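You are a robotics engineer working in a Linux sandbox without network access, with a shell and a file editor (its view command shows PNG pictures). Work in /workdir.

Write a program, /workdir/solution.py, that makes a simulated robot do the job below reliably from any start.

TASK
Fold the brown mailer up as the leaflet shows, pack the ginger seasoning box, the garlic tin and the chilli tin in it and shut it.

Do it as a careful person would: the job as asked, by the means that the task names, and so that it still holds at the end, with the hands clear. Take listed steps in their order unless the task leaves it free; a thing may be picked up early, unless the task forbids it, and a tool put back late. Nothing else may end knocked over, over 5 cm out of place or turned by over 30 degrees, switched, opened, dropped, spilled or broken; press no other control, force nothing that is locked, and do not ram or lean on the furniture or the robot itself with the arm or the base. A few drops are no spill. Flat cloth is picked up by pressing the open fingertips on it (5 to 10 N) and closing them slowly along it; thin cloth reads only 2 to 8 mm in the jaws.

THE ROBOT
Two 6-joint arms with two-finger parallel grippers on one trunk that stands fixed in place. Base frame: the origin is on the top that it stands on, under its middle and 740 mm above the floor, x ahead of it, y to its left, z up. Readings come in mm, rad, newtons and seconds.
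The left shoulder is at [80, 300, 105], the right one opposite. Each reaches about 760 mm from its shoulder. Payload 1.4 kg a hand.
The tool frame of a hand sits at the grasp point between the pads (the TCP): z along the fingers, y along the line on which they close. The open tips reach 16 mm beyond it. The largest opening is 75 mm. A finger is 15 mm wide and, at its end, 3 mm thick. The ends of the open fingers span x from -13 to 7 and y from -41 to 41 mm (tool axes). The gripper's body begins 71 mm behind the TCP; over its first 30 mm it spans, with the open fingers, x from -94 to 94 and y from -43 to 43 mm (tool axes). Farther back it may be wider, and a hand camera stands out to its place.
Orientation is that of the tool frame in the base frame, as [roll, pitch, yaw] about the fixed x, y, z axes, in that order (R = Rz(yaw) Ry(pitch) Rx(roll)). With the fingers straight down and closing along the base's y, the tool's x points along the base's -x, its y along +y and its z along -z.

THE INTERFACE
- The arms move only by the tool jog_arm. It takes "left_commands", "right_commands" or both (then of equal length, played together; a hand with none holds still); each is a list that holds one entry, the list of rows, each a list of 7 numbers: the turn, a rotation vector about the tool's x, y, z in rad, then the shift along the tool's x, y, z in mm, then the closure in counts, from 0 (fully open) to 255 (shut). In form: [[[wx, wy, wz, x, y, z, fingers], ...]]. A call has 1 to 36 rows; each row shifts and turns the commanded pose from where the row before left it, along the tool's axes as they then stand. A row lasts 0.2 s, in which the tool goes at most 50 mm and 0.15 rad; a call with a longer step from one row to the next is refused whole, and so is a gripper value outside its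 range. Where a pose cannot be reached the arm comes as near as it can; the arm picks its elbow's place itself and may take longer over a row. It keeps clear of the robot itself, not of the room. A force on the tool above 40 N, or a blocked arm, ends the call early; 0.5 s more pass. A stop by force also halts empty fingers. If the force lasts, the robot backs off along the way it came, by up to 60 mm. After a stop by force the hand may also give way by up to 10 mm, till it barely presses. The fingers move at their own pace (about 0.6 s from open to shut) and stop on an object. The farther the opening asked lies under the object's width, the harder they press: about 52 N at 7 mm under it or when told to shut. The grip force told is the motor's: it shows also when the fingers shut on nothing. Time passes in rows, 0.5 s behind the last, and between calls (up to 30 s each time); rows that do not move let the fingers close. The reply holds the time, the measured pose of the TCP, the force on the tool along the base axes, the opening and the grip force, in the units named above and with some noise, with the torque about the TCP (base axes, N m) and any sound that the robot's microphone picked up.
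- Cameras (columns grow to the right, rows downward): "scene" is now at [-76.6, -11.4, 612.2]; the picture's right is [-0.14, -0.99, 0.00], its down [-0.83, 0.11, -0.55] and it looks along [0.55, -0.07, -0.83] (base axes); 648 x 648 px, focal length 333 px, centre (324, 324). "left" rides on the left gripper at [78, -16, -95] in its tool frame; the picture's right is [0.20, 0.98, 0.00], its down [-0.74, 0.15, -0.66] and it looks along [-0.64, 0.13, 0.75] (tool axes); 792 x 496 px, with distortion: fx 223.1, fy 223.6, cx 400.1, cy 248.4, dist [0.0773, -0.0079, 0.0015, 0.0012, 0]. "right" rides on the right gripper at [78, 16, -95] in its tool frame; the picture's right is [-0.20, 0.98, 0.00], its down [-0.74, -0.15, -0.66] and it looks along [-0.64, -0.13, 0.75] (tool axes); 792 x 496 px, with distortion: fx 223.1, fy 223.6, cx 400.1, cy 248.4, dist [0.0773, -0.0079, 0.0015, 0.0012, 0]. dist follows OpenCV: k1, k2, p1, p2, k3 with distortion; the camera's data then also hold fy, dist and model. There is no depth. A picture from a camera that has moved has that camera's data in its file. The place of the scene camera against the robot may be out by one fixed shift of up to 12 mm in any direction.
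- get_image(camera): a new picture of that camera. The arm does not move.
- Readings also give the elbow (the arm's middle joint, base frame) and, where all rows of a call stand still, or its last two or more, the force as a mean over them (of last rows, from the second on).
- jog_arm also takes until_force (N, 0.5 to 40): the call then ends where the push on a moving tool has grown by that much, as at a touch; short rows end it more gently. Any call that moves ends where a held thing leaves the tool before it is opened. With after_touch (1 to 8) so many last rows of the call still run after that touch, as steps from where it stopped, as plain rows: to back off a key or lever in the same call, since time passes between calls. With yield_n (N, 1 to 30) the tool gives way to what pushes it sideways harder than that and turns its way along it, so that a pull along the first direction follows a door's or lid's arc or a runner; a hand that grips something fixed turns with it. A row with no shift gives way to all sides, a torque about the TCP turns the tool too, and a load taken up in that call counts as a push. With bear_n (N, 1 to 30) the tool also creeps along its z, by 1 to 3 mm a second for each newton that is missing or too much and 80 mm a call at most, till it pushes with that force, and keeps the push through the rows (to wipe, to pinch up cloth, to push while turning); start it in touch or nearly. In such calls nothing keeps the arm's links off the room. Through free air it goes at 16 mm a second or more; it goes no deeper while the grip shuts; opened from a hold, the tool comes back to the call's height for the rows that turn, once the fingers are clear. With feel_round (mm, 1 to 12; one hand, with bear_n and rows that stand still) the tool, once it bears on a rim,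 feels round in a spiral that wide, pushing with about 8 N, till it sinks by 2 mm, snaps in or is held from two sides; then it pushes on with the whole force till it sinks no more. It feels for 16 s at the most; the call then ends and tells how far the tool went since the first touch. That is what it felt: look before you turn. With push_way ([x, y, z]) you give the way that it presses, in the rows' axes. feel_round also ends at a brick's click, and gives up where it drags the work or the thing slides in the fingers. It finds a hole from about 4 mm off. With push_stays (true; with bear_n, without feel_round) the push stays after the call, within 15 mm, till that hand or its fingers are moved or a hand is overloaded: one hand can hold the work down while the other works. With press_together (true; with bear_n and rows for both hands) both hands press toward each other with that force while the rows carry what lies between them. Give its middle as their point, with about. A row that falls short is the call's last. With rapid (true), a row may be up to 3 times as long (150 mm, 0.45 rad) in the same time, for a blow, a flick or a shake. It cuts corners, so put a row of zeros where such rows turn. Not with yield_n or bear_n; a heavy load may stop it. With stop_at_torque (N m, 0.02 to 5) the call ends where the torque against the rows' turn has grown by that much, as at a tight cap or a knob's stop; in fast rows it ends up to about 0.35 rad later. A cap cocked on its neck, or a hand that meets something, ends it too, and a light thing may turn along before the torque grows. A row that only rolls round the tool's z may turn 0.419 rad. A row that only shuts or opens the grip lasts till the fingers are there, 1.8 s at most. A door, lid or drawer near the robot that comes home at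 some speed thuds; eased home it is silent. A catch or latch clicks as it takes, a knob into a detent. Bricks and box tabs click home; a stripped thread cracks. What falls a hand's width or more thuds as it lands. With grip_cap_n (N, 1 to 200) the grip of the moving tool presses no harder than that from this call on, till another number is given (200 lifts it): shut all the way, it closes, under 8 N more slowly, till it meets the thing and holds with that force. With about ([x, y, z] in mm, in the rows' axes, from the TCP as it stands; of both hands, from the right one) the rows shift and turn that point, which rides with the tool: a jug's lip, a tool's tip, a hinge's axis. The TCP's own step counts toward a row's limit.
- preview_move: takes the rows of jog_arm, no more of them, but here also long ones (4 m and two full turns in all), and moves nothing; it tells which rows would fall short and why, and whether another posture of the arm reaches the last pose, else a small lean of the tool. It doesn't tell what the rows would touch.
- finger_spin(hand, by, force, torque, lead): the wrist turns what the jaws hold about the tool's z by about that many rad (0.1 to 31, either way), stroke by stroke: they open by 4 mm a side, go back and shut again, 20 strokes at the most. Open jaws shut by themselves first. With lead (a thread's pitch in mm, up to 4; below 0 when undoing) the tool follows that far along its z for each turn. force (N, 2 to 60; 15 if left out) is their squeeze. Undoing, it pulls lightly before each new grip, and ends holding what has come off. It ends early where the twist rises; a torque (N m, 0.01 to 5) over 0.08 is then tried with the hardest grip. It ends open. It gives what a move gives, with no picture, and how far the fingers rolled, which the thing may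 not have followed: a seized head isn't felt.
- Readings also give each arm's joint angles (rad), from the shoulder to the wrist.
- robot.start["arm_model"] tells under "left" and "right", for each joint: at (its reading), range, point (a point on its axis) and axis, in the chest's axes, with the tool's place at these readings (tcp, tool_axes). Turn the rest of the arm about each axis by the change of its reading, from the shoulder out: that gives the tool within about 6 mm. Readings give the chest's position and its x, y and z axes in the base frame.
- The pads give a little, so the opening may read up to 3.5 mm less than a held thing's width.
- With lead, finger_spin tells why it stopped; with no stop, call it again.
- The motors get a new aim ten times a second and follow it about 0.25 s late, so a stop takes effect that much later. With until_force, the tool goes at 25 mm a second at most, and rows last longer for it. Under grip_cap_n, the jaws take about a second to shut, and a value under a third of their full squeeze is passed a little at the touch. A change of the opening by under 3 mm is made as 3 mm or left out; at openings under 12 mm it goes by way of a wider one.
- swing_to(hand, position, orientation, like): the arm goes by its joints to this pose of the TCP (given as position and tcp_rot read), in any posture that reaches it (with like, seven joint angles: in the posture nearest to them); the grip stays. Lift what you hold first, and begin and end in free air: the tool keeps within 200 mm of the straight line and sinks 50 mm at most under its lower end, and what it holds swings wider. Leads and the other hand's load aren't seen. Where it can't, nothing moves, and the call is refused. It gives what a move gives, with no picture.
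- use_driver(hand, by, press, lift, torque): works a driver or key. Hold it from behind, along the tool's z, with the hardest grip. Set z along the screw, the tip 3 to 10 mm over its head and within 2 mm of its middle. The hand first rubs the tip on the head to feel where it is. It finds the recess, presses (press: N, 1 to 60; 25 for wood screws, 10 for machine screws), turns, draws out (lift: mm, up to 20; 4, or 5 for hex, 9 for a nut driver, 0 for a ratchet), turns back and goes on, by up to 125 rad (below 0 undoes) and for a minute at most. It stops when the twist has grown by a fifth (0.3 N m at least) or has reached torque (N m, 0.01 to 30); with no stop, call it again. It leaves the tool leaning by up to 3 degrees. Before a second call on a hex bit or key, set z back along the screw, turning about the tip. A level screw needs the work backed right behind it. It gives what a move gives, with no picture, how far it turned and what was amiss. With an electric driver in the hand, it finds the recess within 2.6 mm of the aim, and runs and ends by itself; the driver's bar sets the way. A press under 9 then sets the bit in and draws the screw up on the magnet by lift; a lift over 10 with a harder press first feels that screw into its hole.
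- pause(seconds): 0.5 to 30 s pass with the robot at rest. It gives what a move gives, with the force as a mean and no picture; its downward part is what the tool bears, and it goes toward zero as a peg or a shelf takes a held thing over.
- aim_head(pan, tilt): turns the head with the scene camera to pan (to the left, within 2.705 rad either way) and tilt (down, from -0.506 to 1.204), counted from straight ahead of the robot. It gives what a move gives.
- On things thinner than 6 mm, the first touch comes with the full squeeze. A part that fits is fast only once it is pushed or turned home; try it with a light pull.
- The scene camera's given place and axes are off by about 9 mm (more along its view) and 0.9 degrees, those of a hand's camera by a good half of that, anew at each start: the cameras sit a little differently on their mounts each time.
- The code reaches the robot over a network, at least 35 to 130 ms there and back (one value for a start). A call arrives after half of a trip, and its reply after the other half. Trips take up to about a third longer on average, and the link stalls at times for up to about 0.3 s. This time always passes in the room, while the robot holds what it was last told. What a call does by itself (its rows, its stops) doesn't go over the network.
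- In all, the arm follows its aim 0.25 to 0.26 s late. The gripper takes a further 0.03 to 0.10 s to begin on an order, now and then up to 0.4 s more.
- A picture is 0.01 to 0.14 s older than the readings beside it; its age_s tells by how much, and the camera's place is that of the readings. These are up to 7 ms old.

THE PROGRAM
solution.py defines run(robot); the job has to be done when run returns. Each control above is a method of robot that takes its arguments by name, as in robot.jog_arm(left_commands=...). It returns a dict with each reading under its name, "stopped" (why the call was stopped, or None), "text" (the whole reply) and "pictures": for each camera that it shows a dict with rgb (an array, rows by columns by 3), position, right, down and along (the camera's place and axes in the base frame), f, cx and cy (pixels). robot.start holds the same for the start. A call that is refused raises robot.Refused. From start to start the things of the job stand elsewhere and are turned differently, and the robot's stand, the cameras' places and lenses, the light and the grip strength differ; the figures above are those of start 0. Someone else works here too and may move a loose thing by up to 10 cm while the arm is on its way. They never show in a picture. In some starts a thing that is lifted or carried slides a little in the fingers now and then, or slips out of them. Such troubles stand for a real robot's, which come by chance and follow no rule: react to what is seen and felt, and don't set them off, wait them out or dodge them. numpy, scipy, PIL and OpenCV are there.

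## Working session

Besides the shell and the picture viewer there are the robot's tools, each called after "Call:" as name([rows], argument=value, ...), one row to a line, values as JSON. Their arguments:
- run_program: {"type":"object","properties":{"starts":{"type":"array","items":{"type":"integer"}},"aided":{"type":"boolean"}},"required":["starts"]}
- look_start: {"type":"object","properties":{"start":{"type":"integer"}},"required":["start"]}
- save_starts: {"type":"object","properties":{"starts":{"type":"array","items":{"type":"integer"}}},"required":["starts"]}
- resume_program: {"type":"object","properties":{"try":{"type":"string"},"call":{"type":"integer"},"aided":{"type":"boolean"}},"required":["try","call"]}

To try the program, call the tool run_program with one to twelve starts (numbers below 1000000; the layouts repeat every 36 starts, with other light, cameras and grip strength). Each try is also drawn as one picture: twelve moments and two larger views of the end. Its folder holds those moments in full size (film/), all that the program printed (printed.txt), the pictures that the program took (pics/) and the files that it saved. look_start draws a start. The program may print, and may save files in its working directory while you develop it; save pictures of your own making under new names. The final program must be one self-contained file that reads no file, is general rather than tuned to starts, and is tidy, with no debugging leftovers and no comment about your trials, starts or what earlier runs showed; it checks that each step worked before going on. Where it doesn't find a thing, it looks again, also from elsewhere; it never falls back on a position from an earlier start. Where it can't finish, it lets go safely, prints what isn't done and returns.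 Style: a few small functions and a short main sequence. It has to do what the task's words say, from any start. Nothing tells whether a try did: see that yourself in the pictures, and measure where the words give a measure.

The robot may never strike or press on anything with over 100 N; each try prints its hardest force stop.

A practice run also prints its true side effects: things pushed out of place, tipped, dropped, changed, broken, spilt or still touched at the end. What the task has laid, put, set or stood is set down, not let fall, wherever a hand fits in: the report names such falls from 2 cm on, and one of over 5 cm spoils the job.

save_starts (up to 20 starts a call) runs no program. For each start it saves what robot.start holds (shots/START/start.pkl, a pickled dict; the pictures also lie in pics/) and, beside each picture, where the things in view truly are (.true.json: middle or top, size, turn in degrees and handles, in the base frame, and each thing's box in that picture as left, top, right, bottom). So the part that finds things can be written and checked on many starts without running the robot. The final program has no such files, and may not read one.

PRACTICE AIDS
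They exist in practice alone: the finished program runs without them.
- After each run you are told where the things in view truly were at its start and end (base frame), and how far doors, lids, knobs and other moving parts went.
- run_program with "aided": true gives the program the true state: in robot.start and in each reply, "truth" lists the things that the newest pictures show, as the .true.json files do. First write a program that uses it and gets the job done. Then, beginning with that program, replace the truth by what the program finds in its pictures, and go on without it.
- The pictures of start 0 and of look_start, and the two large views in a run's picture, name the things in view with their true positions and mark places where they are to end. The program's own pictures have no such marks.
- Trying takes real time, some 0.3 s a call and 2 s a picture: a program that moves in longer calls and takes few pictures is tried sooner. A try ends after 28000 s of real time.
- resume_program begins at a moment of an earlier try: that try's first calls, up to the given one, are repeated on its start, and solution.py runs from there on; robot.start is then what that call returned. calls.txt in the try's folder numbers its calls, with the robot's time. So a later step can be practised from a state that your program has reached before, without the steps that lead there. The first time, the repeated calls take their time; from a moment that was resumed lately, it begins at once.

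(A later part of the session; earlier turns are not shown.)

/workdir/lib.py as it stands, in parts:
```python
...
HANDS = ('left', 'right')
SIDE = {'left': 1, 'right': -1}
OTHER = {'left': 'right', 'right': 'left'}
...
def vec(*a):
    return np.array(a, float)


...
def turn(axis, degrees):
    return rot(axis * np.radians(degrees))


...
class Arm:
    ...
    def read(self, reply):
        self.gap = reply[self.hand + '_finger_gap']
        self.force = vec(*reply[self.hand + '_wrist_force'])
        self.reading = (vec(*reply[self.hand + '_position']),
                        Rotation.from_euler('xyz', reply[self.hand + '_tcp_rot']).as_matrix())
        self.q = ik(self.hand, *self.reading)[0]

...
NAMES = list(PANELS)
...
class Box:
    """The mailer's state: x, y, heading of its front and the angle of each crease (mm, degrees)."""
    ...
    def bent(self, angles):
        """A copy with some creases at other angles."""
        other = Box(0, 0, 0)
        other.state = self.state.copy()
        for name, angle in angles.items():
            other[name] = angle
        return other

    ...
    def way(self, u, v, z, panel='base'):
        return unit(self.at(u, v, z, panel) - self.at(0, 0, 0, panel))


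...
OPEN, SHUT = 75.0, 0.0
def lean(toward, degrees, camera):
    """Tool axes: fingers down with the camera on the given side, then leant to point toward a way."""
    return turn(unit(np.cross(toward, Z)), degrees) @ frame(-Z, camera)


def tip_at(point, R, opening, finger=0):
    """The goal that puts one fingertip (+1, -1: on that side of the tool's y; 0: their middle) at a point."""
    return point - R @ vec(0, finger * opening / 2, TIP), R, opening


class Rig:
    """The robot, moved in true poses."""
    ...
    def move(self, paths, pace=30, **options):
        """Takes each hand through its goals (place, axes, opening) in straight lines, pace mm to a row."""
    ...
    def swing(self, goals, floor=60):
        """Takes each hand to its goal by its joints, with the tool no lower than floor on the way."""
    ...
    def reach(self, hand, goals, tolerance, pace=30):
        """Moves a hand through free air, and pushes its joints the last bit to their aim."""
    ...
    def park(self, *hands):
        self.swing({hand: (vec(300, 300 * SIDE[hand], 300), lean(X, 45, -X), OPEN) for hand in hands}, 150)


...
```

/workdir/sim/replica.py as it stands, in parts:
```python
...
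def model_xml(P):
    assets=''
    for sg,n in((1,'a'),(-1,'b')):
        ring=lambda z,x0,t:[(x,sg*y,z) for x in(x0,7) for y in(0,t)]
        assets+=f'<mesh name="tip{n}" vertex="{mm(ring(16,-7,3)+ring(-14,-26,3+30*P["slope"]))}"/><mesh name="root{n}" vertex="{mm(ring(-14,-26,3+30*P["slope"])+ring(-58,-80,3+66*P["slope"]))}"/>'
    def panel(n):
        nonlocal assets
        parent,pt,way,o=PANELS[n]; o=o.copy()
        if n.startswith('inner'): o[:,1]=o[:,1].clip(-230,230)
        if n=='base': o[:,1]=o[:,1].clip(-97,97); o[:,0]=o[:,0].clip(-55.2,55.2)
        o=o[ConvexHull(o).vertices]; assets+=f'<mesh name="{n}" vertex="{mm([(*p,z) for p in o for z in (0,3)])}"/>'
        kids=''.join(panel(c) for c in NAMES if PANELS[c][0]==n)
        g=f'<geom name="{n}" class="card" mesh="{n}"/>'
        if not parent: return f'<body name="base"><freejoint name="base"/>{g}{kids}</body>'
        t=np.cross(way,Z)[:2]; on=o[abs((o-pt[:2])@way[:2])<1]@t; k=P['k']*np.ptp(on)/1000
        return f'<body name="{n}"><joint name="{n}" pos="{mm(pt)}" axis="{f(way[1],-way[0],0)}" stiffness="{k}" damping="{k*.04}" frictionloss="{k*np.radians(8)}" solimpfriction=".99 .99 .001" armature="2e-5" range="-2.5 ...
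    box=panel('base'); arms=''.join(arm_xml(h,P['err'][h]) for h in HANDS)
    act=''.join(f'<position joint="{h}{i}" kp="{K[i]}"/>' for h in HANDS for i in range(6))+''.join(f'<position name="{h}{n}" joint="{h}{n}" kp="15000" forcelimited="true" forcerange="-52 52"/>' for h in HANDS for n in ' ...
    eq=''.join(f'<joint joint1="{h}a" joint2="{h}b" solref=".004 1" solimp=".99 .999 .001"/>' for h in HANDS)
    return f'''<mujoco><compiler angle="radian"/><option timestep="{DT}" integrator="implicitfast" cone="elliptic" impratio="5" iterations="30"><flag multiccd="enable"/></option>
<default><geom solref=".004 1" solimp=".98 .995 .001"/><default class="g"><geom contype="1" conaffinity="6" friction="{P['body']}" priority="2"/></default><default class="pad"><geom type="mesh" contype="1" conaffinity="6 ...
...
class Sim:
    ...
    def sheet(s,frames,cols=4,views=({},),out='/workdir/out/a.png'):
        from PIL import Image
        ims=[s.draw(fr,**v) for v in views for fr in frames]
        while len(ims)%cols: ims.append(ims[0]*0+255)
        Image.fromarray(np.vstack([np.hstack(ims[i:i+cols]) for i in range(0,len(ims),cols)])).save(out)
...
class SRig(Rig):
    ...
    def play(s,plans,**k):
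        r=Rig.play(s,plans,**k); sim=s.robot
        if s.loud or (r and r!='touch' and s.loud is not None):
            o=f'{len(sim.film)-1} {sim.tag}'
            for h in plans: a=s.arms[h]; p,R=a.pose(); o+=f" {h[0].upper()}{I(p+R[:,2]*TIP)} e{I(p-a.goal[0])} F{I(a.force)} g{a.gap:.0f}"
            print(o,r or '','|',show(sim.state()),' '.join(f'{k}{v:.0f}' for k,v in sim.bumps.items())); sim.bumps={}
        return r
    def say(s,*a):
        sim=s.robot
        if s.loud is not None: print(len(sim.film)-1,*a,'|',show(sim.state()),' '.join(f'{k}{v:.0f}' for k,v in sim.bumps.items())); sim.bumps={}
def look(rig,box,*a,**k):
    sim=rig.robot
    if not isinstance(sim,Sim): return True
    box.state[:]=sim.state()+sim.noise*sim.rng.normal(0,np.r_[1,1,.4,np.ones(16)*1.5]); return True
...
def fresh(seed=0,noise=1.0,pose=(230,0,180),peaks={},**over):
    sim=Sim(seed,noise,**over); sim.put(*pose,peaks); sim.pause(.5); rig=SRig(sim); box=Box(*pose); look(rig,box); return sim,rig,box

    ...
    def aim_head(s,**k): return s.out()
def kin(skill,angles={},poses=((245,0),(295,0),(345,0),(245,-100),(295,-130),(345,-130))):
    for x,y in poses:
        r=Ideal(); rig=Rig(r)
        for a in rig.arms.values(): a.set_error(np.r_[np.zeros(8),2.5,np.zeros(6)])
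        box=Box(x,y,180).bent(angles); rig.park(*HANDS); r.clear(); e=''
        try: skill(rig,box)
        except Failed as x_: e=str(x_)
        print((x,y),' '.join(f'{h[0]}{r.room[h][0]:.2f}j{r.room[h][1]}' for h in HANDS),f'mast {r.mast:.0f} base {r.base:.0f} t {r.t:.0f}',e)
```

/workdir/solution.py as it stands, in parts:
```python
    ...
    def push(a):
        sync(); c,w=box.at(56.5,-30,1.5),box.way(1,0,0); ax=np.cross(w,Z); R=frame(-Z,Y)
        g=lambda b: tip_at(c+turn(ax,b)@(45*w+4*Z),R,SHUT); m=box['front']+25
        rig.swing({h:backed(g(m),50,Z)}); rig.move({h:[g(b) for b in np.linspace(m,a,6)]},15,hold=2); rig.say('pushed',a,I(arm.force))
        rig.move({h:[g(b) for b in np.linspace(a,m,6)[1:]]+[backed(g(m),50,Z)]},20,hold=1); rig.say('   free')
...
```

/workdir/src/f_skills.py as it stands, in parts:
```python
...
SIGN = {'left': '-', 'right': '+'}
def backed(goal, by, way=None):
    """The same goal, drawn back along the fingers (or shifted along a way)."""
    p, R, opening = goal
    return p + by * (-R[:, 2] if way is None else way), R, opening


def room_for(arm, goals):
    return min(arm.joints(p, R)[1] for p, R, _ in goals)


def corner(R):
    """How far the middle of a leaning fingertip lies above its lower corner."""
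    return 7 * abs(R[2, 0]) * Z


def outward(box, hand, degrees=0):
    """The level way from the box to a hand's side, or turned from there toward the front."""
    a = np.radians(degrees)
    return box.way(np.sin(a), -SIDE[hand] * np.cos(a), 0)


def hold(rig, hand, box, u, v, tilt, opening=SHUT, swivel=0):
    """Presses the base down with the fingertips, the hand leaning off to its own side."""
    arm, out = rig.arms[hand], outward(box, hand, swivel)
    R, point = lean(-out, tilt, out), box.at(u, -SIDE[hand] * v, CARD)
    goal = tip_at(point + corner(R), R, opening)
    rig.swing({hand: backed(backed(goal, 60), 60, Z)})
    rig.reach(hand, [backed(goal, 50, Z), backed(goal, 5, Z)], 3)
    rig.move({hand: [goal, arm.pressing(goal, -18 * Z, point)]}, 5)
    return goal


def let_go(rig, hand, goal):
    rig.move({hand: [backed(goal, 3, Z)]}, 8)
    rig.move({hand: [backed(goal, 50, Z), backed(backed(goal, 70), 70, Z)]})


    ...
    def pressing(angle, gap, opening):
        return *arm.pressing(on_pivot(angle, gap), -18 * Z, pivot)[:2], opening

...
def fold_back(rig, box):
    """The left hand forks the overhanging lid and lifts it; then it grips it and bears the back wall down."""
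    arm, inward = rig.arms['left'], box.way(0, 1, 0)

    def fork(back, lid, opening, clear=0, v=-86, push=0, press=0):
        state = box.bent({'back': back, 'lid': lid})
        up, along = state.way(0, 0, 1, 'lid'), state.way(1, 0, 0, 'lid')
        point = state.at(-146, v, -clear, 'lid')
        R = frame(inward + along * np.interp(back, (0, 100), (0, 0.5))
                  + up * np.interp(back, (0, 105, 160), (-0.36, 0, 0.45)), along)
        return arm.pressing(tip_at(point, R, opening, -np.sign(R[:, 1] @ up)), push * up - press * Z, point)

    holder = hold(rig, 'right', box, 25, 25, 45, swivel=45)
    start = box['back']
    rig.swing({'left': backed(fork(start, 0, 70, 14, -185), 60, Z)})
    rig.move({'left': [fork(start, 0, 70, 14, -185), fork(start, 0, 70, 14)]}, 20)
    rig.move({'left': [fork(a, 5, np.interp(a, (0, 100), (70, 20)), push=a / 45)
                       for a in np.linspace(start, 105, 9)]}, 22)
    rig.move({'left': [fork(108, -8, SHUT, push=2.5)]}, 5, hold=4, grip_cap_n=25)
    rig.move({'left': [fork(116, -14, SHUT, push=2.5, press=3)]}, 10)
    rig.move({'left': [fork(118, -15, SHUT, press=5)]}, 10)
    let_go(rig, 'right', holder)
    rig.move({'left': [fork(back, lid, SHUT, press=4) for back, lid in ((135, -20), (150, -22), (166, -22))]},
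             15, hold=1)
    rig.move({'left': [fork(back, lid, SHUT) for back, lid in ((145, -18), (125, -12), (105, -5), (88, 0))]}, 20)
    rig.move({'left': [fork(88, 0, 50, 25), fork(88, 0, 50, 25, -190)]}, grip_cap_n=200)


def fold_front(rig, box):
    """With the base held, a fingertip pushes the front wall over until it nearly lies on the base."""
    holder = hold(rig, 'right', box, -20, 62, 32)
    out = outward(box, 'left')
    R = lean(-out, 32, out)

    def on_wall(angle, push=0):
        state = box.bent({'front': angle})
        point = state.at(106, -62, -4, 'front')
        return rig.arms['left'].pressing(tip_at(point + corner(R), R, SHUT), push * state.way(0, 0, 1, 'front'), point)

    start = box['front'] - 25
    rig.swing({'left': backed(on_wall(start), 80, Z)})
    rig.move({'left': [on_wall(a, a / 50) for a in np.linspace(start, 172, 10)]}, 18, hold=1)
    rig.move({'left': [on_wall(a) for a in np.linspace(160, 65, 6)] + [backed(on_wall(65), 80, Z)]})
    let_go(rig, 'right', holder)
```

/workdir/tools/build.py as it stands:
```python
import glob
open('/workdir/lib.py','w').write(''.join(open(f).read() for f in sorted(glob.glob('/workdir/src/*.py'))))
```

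```bash
cd /workdir
python3 - <<'EOF'
s=open('/workdir/sim/replica.py').read()
s=s.replace("        if n=='base':","        if 'ear' in n: o[:,0]=np.sign(o[:,0])*abs(o[:,0]).clip(60.5)\n        if n=='base':")
s=s.replace('solimpfriction=".99 .99 .001"','solimpfriction=".9999 .9999 .001" solreffriction=".004 1"')
open('/workdir/sim/replica.py','w').write(s)
s=open('/workdir/src/f_skills.py').read()
a=s.index("    rig.move({'left': [fork(108"); b=s.index('def fold_front')
s=s[:a]+'''    rig.move({'left': [fork(112, -12, SHUT, push=3)]}, 5, hold=4, grip_cap_n=25)
    rig.move({'left': [fork(124, -22, SHUT, push=4)]}, 10)
    rig.move({'left': [fork(124, -22, SHUT, push=2.5, press=4)]}, 10)
    let_go(rig, 'right', holder)
    rig.park('right')
    rig.move({'left': [fork(back, -20, SHUT, push=1.5, press=4) for back in (134, 144)]}, 10, hold=1)
    rig.move({'left': [fork(back, lid, SHUT) for back, lid in ((125, -12), (105, -5), (88, 0))]}, 20)
    rig.move({'left': [fork(88, 0, 50, 25), fork(88, 0, 50, 25, -190)]}, grip_cap_n=200)


'''+s[b:]
s=s.replace("np.linspace(start, 172, 10)","np.linspace(start, 143, 8)").replace("np.linspace(160, 65, 6)","np.linspace(130, 60, 5)").replace("on_wall(65)","on_wall(60)")
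s=s.rstrip()+'''


def fold_ear(rig, box, hand, wall):
    """A fingertip sweeps an ear in and well past square."""
    s, ear, ahead = -SIDE[hand], wall + ' ear' + SIGN[hand], 1 if wall == 'front' else -1

    def on_ear(angle, off=0):
        state = box.bent({ear: angle, wall: box[wall] + 8})
        if wall == 'front':
            out = outward(box, hand, np.interp(angle, (0, 140), (10, -20)))
            R = lean(-out, 42, out)
        else:
            out = outward(box, hand, np.interp(angle, (0, 40, 140), (-10, 0, 40)))
            R = lean(-out, 58, np.cross(out, Z) * s)
        point = state.at(ahead * 82, s * 137, -6 - off, ear)
        return rig.arms[hand].pressing(tip_at(point, R, SHUT), angle / 100 * state.way(0, 0, 1, ear), point)

    start = min(box[ear], 90)
    rig.swing({hand: backed(on_ear(start, 14), 90)})
    rig.move({hand: [on_ear(start, 14)] + [on_ear(a) for a in np.linspace(start, 140, 8)]}, 18, hold=1)
    rig.move({hand: [on_ear(a) for a in (115, 90, 60)] + [backed(on_ear(60), 80)]})


def roll_side(rig, box, hand):
    """A finger gets under a side flap, raises it and sweeps it over; the jaws then squeeze it home."""
    s, arm = -SIDE[hand], rig.arms[hand]
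    out = outward(box, hand)

    def at(v, h, tilt, opening=SHUT, push=(0, 0)):
        R = turn(np.cross(-out, Z), tilt) @ lean(box.way(-1, 0, 0), 30, box.way(1, 0, 0))
        point = box.at(0, s * v, h)
        goal = tip_at(point + corner(R), R, opening, -np.sign(R[:, 1] @ out))
        return arm.pressing(goal, -push[0] * out - push[1] * Z, point)

    rig.swing({hand: at(250, 70, 50)})
    rig.reach(hand, [at(250, 5, 50)], 2)
    rig.move({hand: [at(212, 5, 50)]}, 12)
    rig.move({hand: [at(98 + 100 * np.cos(a), 100 * np.sin(a), 50, push=(np.sin(a), 0))
                     for a in np.radians((12, 25, 38, 50))]
              + [at(135, 88, 45, push=(1, 0)), at(100, 88, 40, push=(1.5, 0)), at(70, 84, 30, push=(2, 1)),
                 at(52, 72, 20, push=(1, 2))]}, 18)
    rig.move({hand: [at(52, 70, 12, OPEN, (0, 2))]}, 10, hold=1)
    rig.move({hand: [at(55, 50, 6, 70, (0, 2)), at(62, 34, 3, 58, (-1, 2)), at(72, 22, 0, 42, (-2, 1))]}, 10)
    rig.move({hand: [at(89, 18, 0, 12)]}, 6)
    rig.play({hand: [(arm.aim, SHUT)]}, hold=5)
    rig.say('squeezed')
    rig.move({hand: [at(78, 18, 0, 35), at(78, 100, 0, 35)]}, 15)
'''
open('/workdir/src/f_skills.py','w').write(s)
EOF
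python3 tools/build.py; cat > /tmp/t2.py <<'EOF'
import sys,time; sys.path.insert(0,'/workdir/sim')
from replica import *
A={'front':74,'back':72}
for h in HANDS:
    for w in('front','back'): print(h,w); kin(lambda r,b:fold_ear(r,b,h,w),A,((245,0),(345,0),(245,-100),(345,-130)))
    print(h,'roll'); Rig.say=lambda *a:0; kin(lambda r,b:roll_side(r,b,h),A,((245,0),(345,0),(245,-100),(345,-130)))
t=time.time(); sim,rig,box=fresh(0,0,(295,0,180),{'front':110,'inner+':55,'inner-':55},edge=385); rig.loud=True
try:
    fold_back(rig,box); look(rig,box); rig.say('back',sim.hi[:3].round()); rig.park('left'); rig.loud=False
    fold_front(rig,box); rig.say('front',sim.hi[:3].round()); n0=len(sim.film)
    for h in HANDS:
        look(rig,box); g=hold(rig,OTHER[h],box,0,30,35)
        for w in('front','back'):
            look(rig,box); fold_ear(rig,box,h,w); rig.say(h,w,sim.hi[NAMES.index(w+' ear'+SIGN[h])-1].round())
        let_go(rig,OTHER[h],g); rig.park(*HANDS)
except Failed as e: print(e)
n=len(sim.film); sim.sheet(np.linspace(n0+60,n0+190,12).astype(int),views=[dict(az=130,el=35,span=460)])
EOF
python3 /tmp/t2.py
```

```text
left front
(245, 0) l0.27j3 r9.00j0 mast 215 base 78 t 11 
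(345, 0) l0.33j4 r9.00j0 mast 298 base 161 t 11 
(245, -100) l0.36j4 r9.00j0 mast 169 base 139 t 11 
(345, -130) l0.37j4 r9.00j0 mast 261 base 167 t 11 
left back
(245, 0) l0.10j3 r9.00j0 mast 177 base 171 t 12 
(345, 0) l9.00j0 r9.00j0 mast 999 base 999 t 0 the left arm cannot reach [443. 226.  79.]
(245, -100) l0.31j3 r9.00j0 mast 150 base 182 t 12 
(345, -130) l0.32j4 r9.00j0 mast 249 base 187 t 12 
left roll
(245, 0) l0.16j3 r9.00j0 mast 138 base 131 t 20 
(345, 0) l0.41j4 r9.00j0 mast 229 base 184 t 20 
(245, -100) l0.02j3 r9.00j0 mast 120 base 132 t 21 
(345, -130) l0.36j3 r9.00j0 mast 220 base 180 t 21 
right front
(245, 0) l9.00j0 r0.27j3 mast 215 base 78 t 11 
(345, 0) l9.00j0 r0.33j4 mast 298 base 161 t 11 
(245, -100) l9.00j0 r9.00j0 mast 999 base 999 t 0 the right arm cannot reach [ 151. -307.  103.]
(345, -130) l9.00j0 r9.00j0 mast 999 base 999 t 0 the right arm cannot reach [ 251. -337.  103.]
right back
(245, 0) l9.00j0 r0.10j3 mast 177 base 171 t 12 
(345, 0) l9.00j0 r9.00j0 mast 999 base 999 t 0 the right arm cannot reach [ 443. -226.   79.]
(245, -100) l9.00j0 r9.00j0 mast 999 base 999 t 0 the right arm cannot reach [ 343. -326.   79.]
(345, -130) l9.00j0 r9.00j0 mast 999 base 999 t 0 the right arm cannot reach [ 443. -356.   79.]
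right roll
(245, 0) l9.00j0 r0.16j3 mast 138 base 131 t 20 
(345, 0) l9.00j0 r0.41j4 mast 229 base 184 t 20 
(245, -100) l9.00j0 r0.23j4 mast 208 base 132 t 21 
(345, -130) l9.00j0 r0.33j4 mast 295 base 186 t 20 
14  R(241,-55,111) e(1,0,1) F(0,0,0) g0  | (295,0,180) fr=54 in+=21 in-=21 
24  R(269,-25,13) e(-1,0,0) F(0,0,0) g0  | (295,0,180) fr=54 in+=21 in-=21 
42  R(268,-26,4) e(26,34,30) F(-5,-5,34) g0  | (295,0,180) fr=54 li=-5 in+=21 in-=21 
60  L(441,173,80) e(0,0,1) F(0,0,0) g69  | (294,0,180) fr=53 li=-9 in+=21 in-=21 
71  L(442,75,17) e(0,1,-1) F(0,0,0) g69  | (294,-1,179) fr=53 li=-6 in+=21 in-=21 wi-=9 
108  L(322,87,86) e(11,1,6) F(0,0,0) g19  | (294,-1,180) fr=53 ba=98 li=17 in+=21 in-=21 wi-=8 
128  L(324,86,88) e(9,0,4) F(1,4,4) g3  | (292,0,181) fr=53 ba=106 li=-6 tu=-4 in+=21 in-=20 wi-=-5 R_m5:tuck1
135  L(311,85,83) e(11,-1,6) F(4,6,6) g3  | (291,0,182) fr=53 ba=117 li=-16 tu=-4 in+=20 in-=20 wi-=-10 R_body:lid4
140  L(310,85,81) e(8,-6,11) F(1,3,10) g3  | (291,1,182) fr=52 ba=117 li=-16 tu=-4 in+=20 in-=20 wi-=-11 R_body:lid4
152  R(269,-26,10) e(0,-1,-1) F(-1,0,-1) g0  | (291,0,182) fr=52 ba=117 li=-15 tu=-4 in+=20 in-=20 wi-=-11 R_body:lid3
160  R(236,-60,127) e(1,0,0) F(0,0,0) g0  | (292,-2,184) fr=51 ba=116 li=-14 in+=20 in-=20 wi-=-13 R_body:lid4 R_body:tuck2
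172  R(311,-299,288) e(0,1,0) F(0,0,0) g74  | (291,-1,183) fr=50 ba=116 li=-14 in+=20 in-=20 wi-=-13 
191  L(284,85,60) e(6,-7,10) F(-1,1,6) g4  | (289,-1,182) fr=50 ba=137 li=-13 in+=20 in-=20 wi-=-20 
207  L(355,87,90) e(-1,1,-1) F(0,0,0) g2  | (289,-7,183) fr=50 ba=74 li=10 in+=20 in-=20 
215  L(356,188,90) e(0,0,-1) F(0,0,0) g49  | (287,-6,185) fr=50 ba=69 li=6 in+=20 in-=20 
215 back [110. 137.  18.] | (287,-6,185) fr=50 ba=69 li=6 in+=20 in-=20 
236  L(310,300,289) e(-1,0,0) F(0,0,0) g74  | (287,-6,185) fr=50 ba=69 li=6 in+=20 in-=20 
292  L(246,85,147) e(0,0,0) F(0,0,0) g0 force | (287,-7,185) fr=47 ba=61 in+=20 in-=20 
339 front [110. 137.  18.] | (287,-8,185) fr=44 ba=56 in+=20 in-=20 
413 left front 132.0 | (287,-10,185) fr=49 ba=58 in+=20 fe-=69 in-=20 
474 left back 131.0 | (288,-11,185) fr=49 ba=63 in+=20 fe-=69 be-=68 in-=20 
608 right front 138.0 | (288,-8,185) fr=55 ba=64 fe+=73 in+=20 fe-=68 be-=68 in-=20 
the right arm cannot reach [ 408. -224.   75.]
```

```bash
cd /workdir; python3 - <<'EOF'
s=open('/workdir/sim/replica.py').read()
s=s.replace('iterations="30"','iterations="30" noslip_iterations="2"')
s=s.replace("box=Box(x,y,180).bent(angles); rig.park(*HANDS)","box=Box(x,y,180).bent(angles); stand_by(rig,box,*HANDS)")
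s=s.replace("poses=((245,0),(295,0),(345,0),(245,-100),(295,-130),(345,-130))):\n    for x,y in poses:","poses=((245,-20),(295,0),(345,0),(245,-100),(295,-120),(345,-120))):\n    for x,y in poses:")
s=s.replace("        print((x,y),' '.join(f'{h[0]}{r.room[h][0]:.2f}j{r.room[h][1]}' for h in HANDS),f'mast {r.mast:.0f} base {r.base:.0f} t {r.t:.0f}',e)","        print(e and f'[{x},{y}: {e[4:9]}{e[e.find(chr(91)):]}]' or ''.join(f'{h[0]}{r.room[h][0]:.2f}j{r.room[h][1]} ' for h in HANDS if r.room[h][0]<9)+f'm{r.mast:.0f} b{r.base:.0f}',end=' | ')\n    print(f't{r.t:.0f}')")
open('/workdir/sim/replica.py','w').write(s)
s=open('/workdir/src/f_skills.py').read()
s=s.replace("def hold(",'''def stand_by(rig, box, *hands):
    """Takes hands to the side, where they are clear of the box and their cameras see it."""
    goals = {}
    for hand in hands:
        out = outward(box, hand, 45)
        place = box.middle + vec(-40, 270 * SIDE[hand], 170)
        goals[hand] = np.where(Y, SIDE[hand] * max(abs(place[1]), 250), place), lean(-out, 10, out), OPEN
    rig.swing(goals, 120)


def hold(''')
s=s.replace("rig.park('right')","stand_by(rig, box, 'right')")
a=s.index("def fold_ear"); b=s.index("def roll_side")
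s=s[:a]+'''def fold_ear(rig, box, hand, wall):
    """A fingertip sweeps an ear in and well past square."""
    arm, s, ear = rig.arms[hand], -SIDE[hand], wall + ' ear' + SIGN[hand]
    ahead, tilt, last = (1, 48, 0) if wall == 'front' else (-1, 56, 40)

    def path(first):
        def on_ear(angle, off=0, push=0):
            state = box.bent({ear: angle, wall: box[wall] + 6})
            out = outward(box, hand, np.interp(angle, (40, 140), (first, last)))
            R = lean(-out, tilt, np.cross(out, Z) * s)
            point = state.at(ahead * 80, s * 137, -6 - off, ear)
            return arm.pressing(tip_at(point, R, SHUT), push * state.way(0, 0, 1, ear), point)

        start = min(box[ear], 90)
        return ([backed(on_ear(start, 18), 70), on_ear(start, 18)]
                + [on_ear(a, push=a / 100) for a in np.linspace(start, 142, 8)]
                + [on_ear(a) for a in (115, 90, 60)] + [backed(on_ear(60), 70)])

    goals = max(map(path, (0, 10, 20, 30)), key=lambda goals: min(room_for(arm, goals), 0.1))
    rig.swing({hand: goals[0]})
    rig.move({hand: goals[1:10]}, 18, hold=1)
    rig.move({hand: goals[10:]})


'''+s[b:]
open('/workdir/src/f_skills.py','w').write(s)
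EOF
python3 tools/build.py; cat > /tmp/t2.py <<'EOF'
import sys,time; sys.path.insert(0,'/workdir/sim')
from replica import *
A={'front':74,'back':72}; Rig.say=lambda *a:0
for h in HANDS:
    for w in('front','back'): print(h,w,end=' '); kin(lambda r,b:fold_ear(r,b,h,w),A)
    print(h,'roll',end=' ');  kin(lambda r,b:roll_side(r,b,h),A)
t=time.time(); sim,rig,box=fresh(0,0,(295,0,180),{'front':110,'inner+':55,'inner-':55},edge=385); rig.loud=False
try:
    stand_by(rig,box,*HANDS); fold_back(rig,box); look(rig,box); rig.say('back',sim.hi[:3].round()); stand_by(rig,box,'left')
    fold_front(rig,box); rig.say('front',sim.hi[:3].round()); stand_by(rig,box,*HANDS); n0=len(sim.film)
    for h in HANDS:
        look(rig,box); g=hold(rig,OTHER[h],box,0,30,35)
        for w in('front','back'):
            look(rig,box); fold_ear(rig,box,h,w); rig.say(h,w,sim.hi[NAMES.index(w+' ear'+SIGN[h])-1].round())
        let_go(rig,OTHER[h],g); stand_by(rig,box,*HANDS)
    n0=len(sim.film); look(rig,box); g=hold(rig,'left',box,0,40,35); rig.loud=True; roll_side(rig,box,'right')
except Failed as e: print(e)
print(time.time()-t)
n=len(sim.film); sim.sheet(np.linspace(n0+60,n-1,16).astype(int),views=[dict(az=180,el=25,span=300,centre=(295,-90,70))])
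EOF
python3 /tmp/t2.py
```

```text
left front l0.14j4 m186 b143 | l0.18j4 m236 b193 | l0.21j4 m277 b244 | l0.18j4 m142 b162 | l0.24j4 m162 b215 | l0.26j4 m205 b262 | t8
left back l0.15j4 m170 b186 | l0.17j4 m224 b221 | l0.19j4 m271 b268 | l0.17j4 m151 b187 | l0.22j4 m199 b234 | l0.23j4 m250 b281 | t11
left roll l0.10j3 m129 b132 | l0.20j4 m183 b182 | l0.23j4 m229 b232 | l0.01j3 m118 b132 | l0.17j3 m169 b184 | l0.28j4 m218 b234 | t21
right front r0.09j4 m215 b143 | r0.18j4 m236 b193 | r0.21j4 m277 b244 | r0.02j4 m269 b142 | r0.08j4 m321 b195 | r0.10j4 m355 b260 | t8
right back r0.10j4 m189 b167 | r0.17j4 m224 b221 | r0.19j4 m271 b268 | r0.04j4 m243 b153 | r0.09j4 m291 b205 | r0.11j4 m328 b254 | t10
right roll r0.10j4 m150 b132 | r0.20j4 m183 b182 | r0.23j4 m229 b232 | r0.04j4 m208 b132 | r0.10j4 m254 b182 | r0.14j4 m289 b232 | t21
222 back [110. 140.  13.] | (290,-4,184) fr=49 ba=71 li=6 tu=-3 in+=20 in-=20 R_m5:tuck1 R_body:lid4 R_body:tuck1
329 front [137. 140.  13.] | (292,-4,182) fr=71 ba=59 tu=-3 in+=20 in-=20 
415 left front 143.0 | (293,-5,182) fr=71 ba=60 tu=-3 in+=20 fe-=76 in-=20 
462 left back 134.0 | (294,-6,181) fr=71 ba=65 tu=-3 in+=20 fe-=76 be-=70 in-=20 
570 right front 143.0 | (294,-5,182) fr=71 ba=64 tu=-3 fe+=76 in+=20 fe-=76 be-=70 in-=20 
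617 right back 135.0 | (294,-5,182) fr=71 ba=67 tu=-3 fe+=75 be+=71 in+=20 fe-=76 be-=70 in-=20 
701  R(302,-255,72) e(0,0,0) F(0,0,0) g0  | (294,-4,182) fr=71 ba=66 tu=-3 fe+=75 be+=71 in+=20 fe-=76 be-=70 in-=20 
709  R(302,-254,8) e(0,0,0) F(0,0,0) g0  | (295,-4,182) fr=71 ba=66 tu=-3 fe+=75 be+=71 in+=20 fe-=76 be-=70 in-=20 
716  R(303,-222,5) e(2,-5,-2) F(-2,-6,2) g0  | (295,-4,182) fr=71 ba=66 tu=-3 fe+=75 be+=71 in+=21 fe-=76 be-=70 in-=20 
740  R(295,-58,74) e(2,-2,1) F(0,-1,1) g0  | (296,-4,182) fr=68 ba=63 tu=-3 fe+=88 be+=88 ou+=86 to+=47 in+=49 fe-=76 be-=70 in-=20 
750  R(301,-57,85) e(7,37,22) F(-4,8,14) g73  | (298,-9,184) fr=68 ba=63 tu=-3 fe+=83 be+=82 ou+=75 to+=41 in+=65 fe-=76 be-=70 in-=20 
756  R(308,-60,83) e(0,0,0) F(-2,-1,9) g70 force | (301,-11,185) fr=69 ba=63 tu=-3 fe+=84 be+=82 ou+=76 to+=37 in+=69 fe-=75 be-=70 in-=20 
777  R(322,-67,40) e(24,31,17) F(2,3,14) g11  | (313,-16,187) fr=69 ba=65 fe+=89 be+=89 ou+=90 to+=17 in+=118 fe-=67 be-=69 in-=19 
786  R(314,-66,34) e(16,32,11) F(2,9,3) g0  | (306,-17,186) fr=70 ba=65 fe+=89 be+=89 ou+=89 to+=18 in+=115 fe-=67 be-=69 in-=19 
786 squeezed | (306,-17,186) fr=70 ba=65 fe+=89 be+=89 ou+=89 to+=18 in+=115 fe-=67 be-=69 in-=19 
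790  R(310,-56,35) e(0,0,0) F(-2,3,4) g34 force | (304,-30,186) fr=70 ba=65 fe+=89 be+=89 ou+=89 to+=19 in+=111 fe-=67 be-=69 in-=19 
27.968538999557495
```

View /workdir/out/a.png

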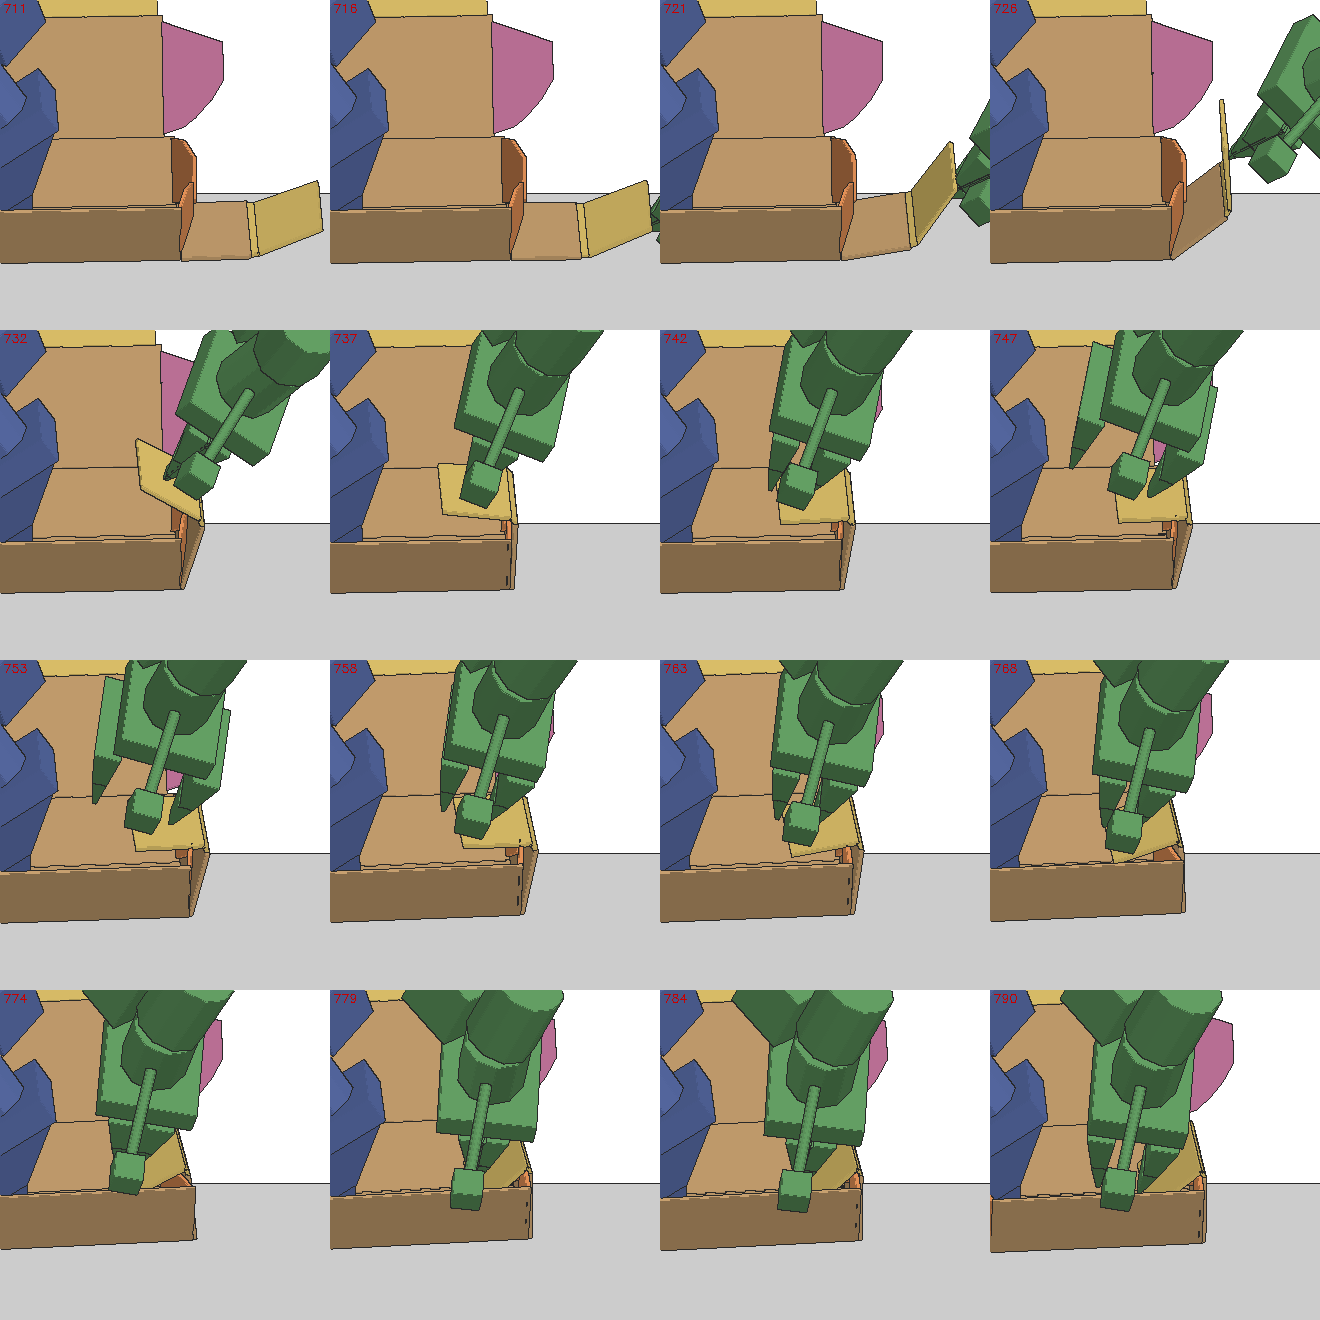

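```bash
cd /workdir; ls; ls src sim tools runs
```

```text
__pycache__
cal
core.py
dev.py
lib.py
lib0.py
out
pics
runs
shots
sim
solution.py
spy.py
src
start0
tools
runs:
003_start31
004_start21
005_start0
005_start21
006_start0
006_start21
007_start21
008_start21
008_start57
008_start93
009_start23
009_start59
010_start131
010_start23
010_start59
010_start95
011_start21
011_start57
012_start21
012_start57
013_start0
013_start21
013_start23
013_start59
014_start19
014_start20
014_start21
015_start0
015_start19
015_start20
016_start128
016_start20
016_start56
016_start92
017_start20
017_start23
018_start20
018_start23
019_start20
020_start20

sim:
layouts.pkl
replica.py

src:
a_geometry.py
b_arm.py
c_box.py
d_view.py
e_rig.py
f_skills.py
z_dev.py

tools:
build.py
cam.py
crop.py
dry.py
m1.py
mont.py
side.py
top.py
tv.py
v.py
```

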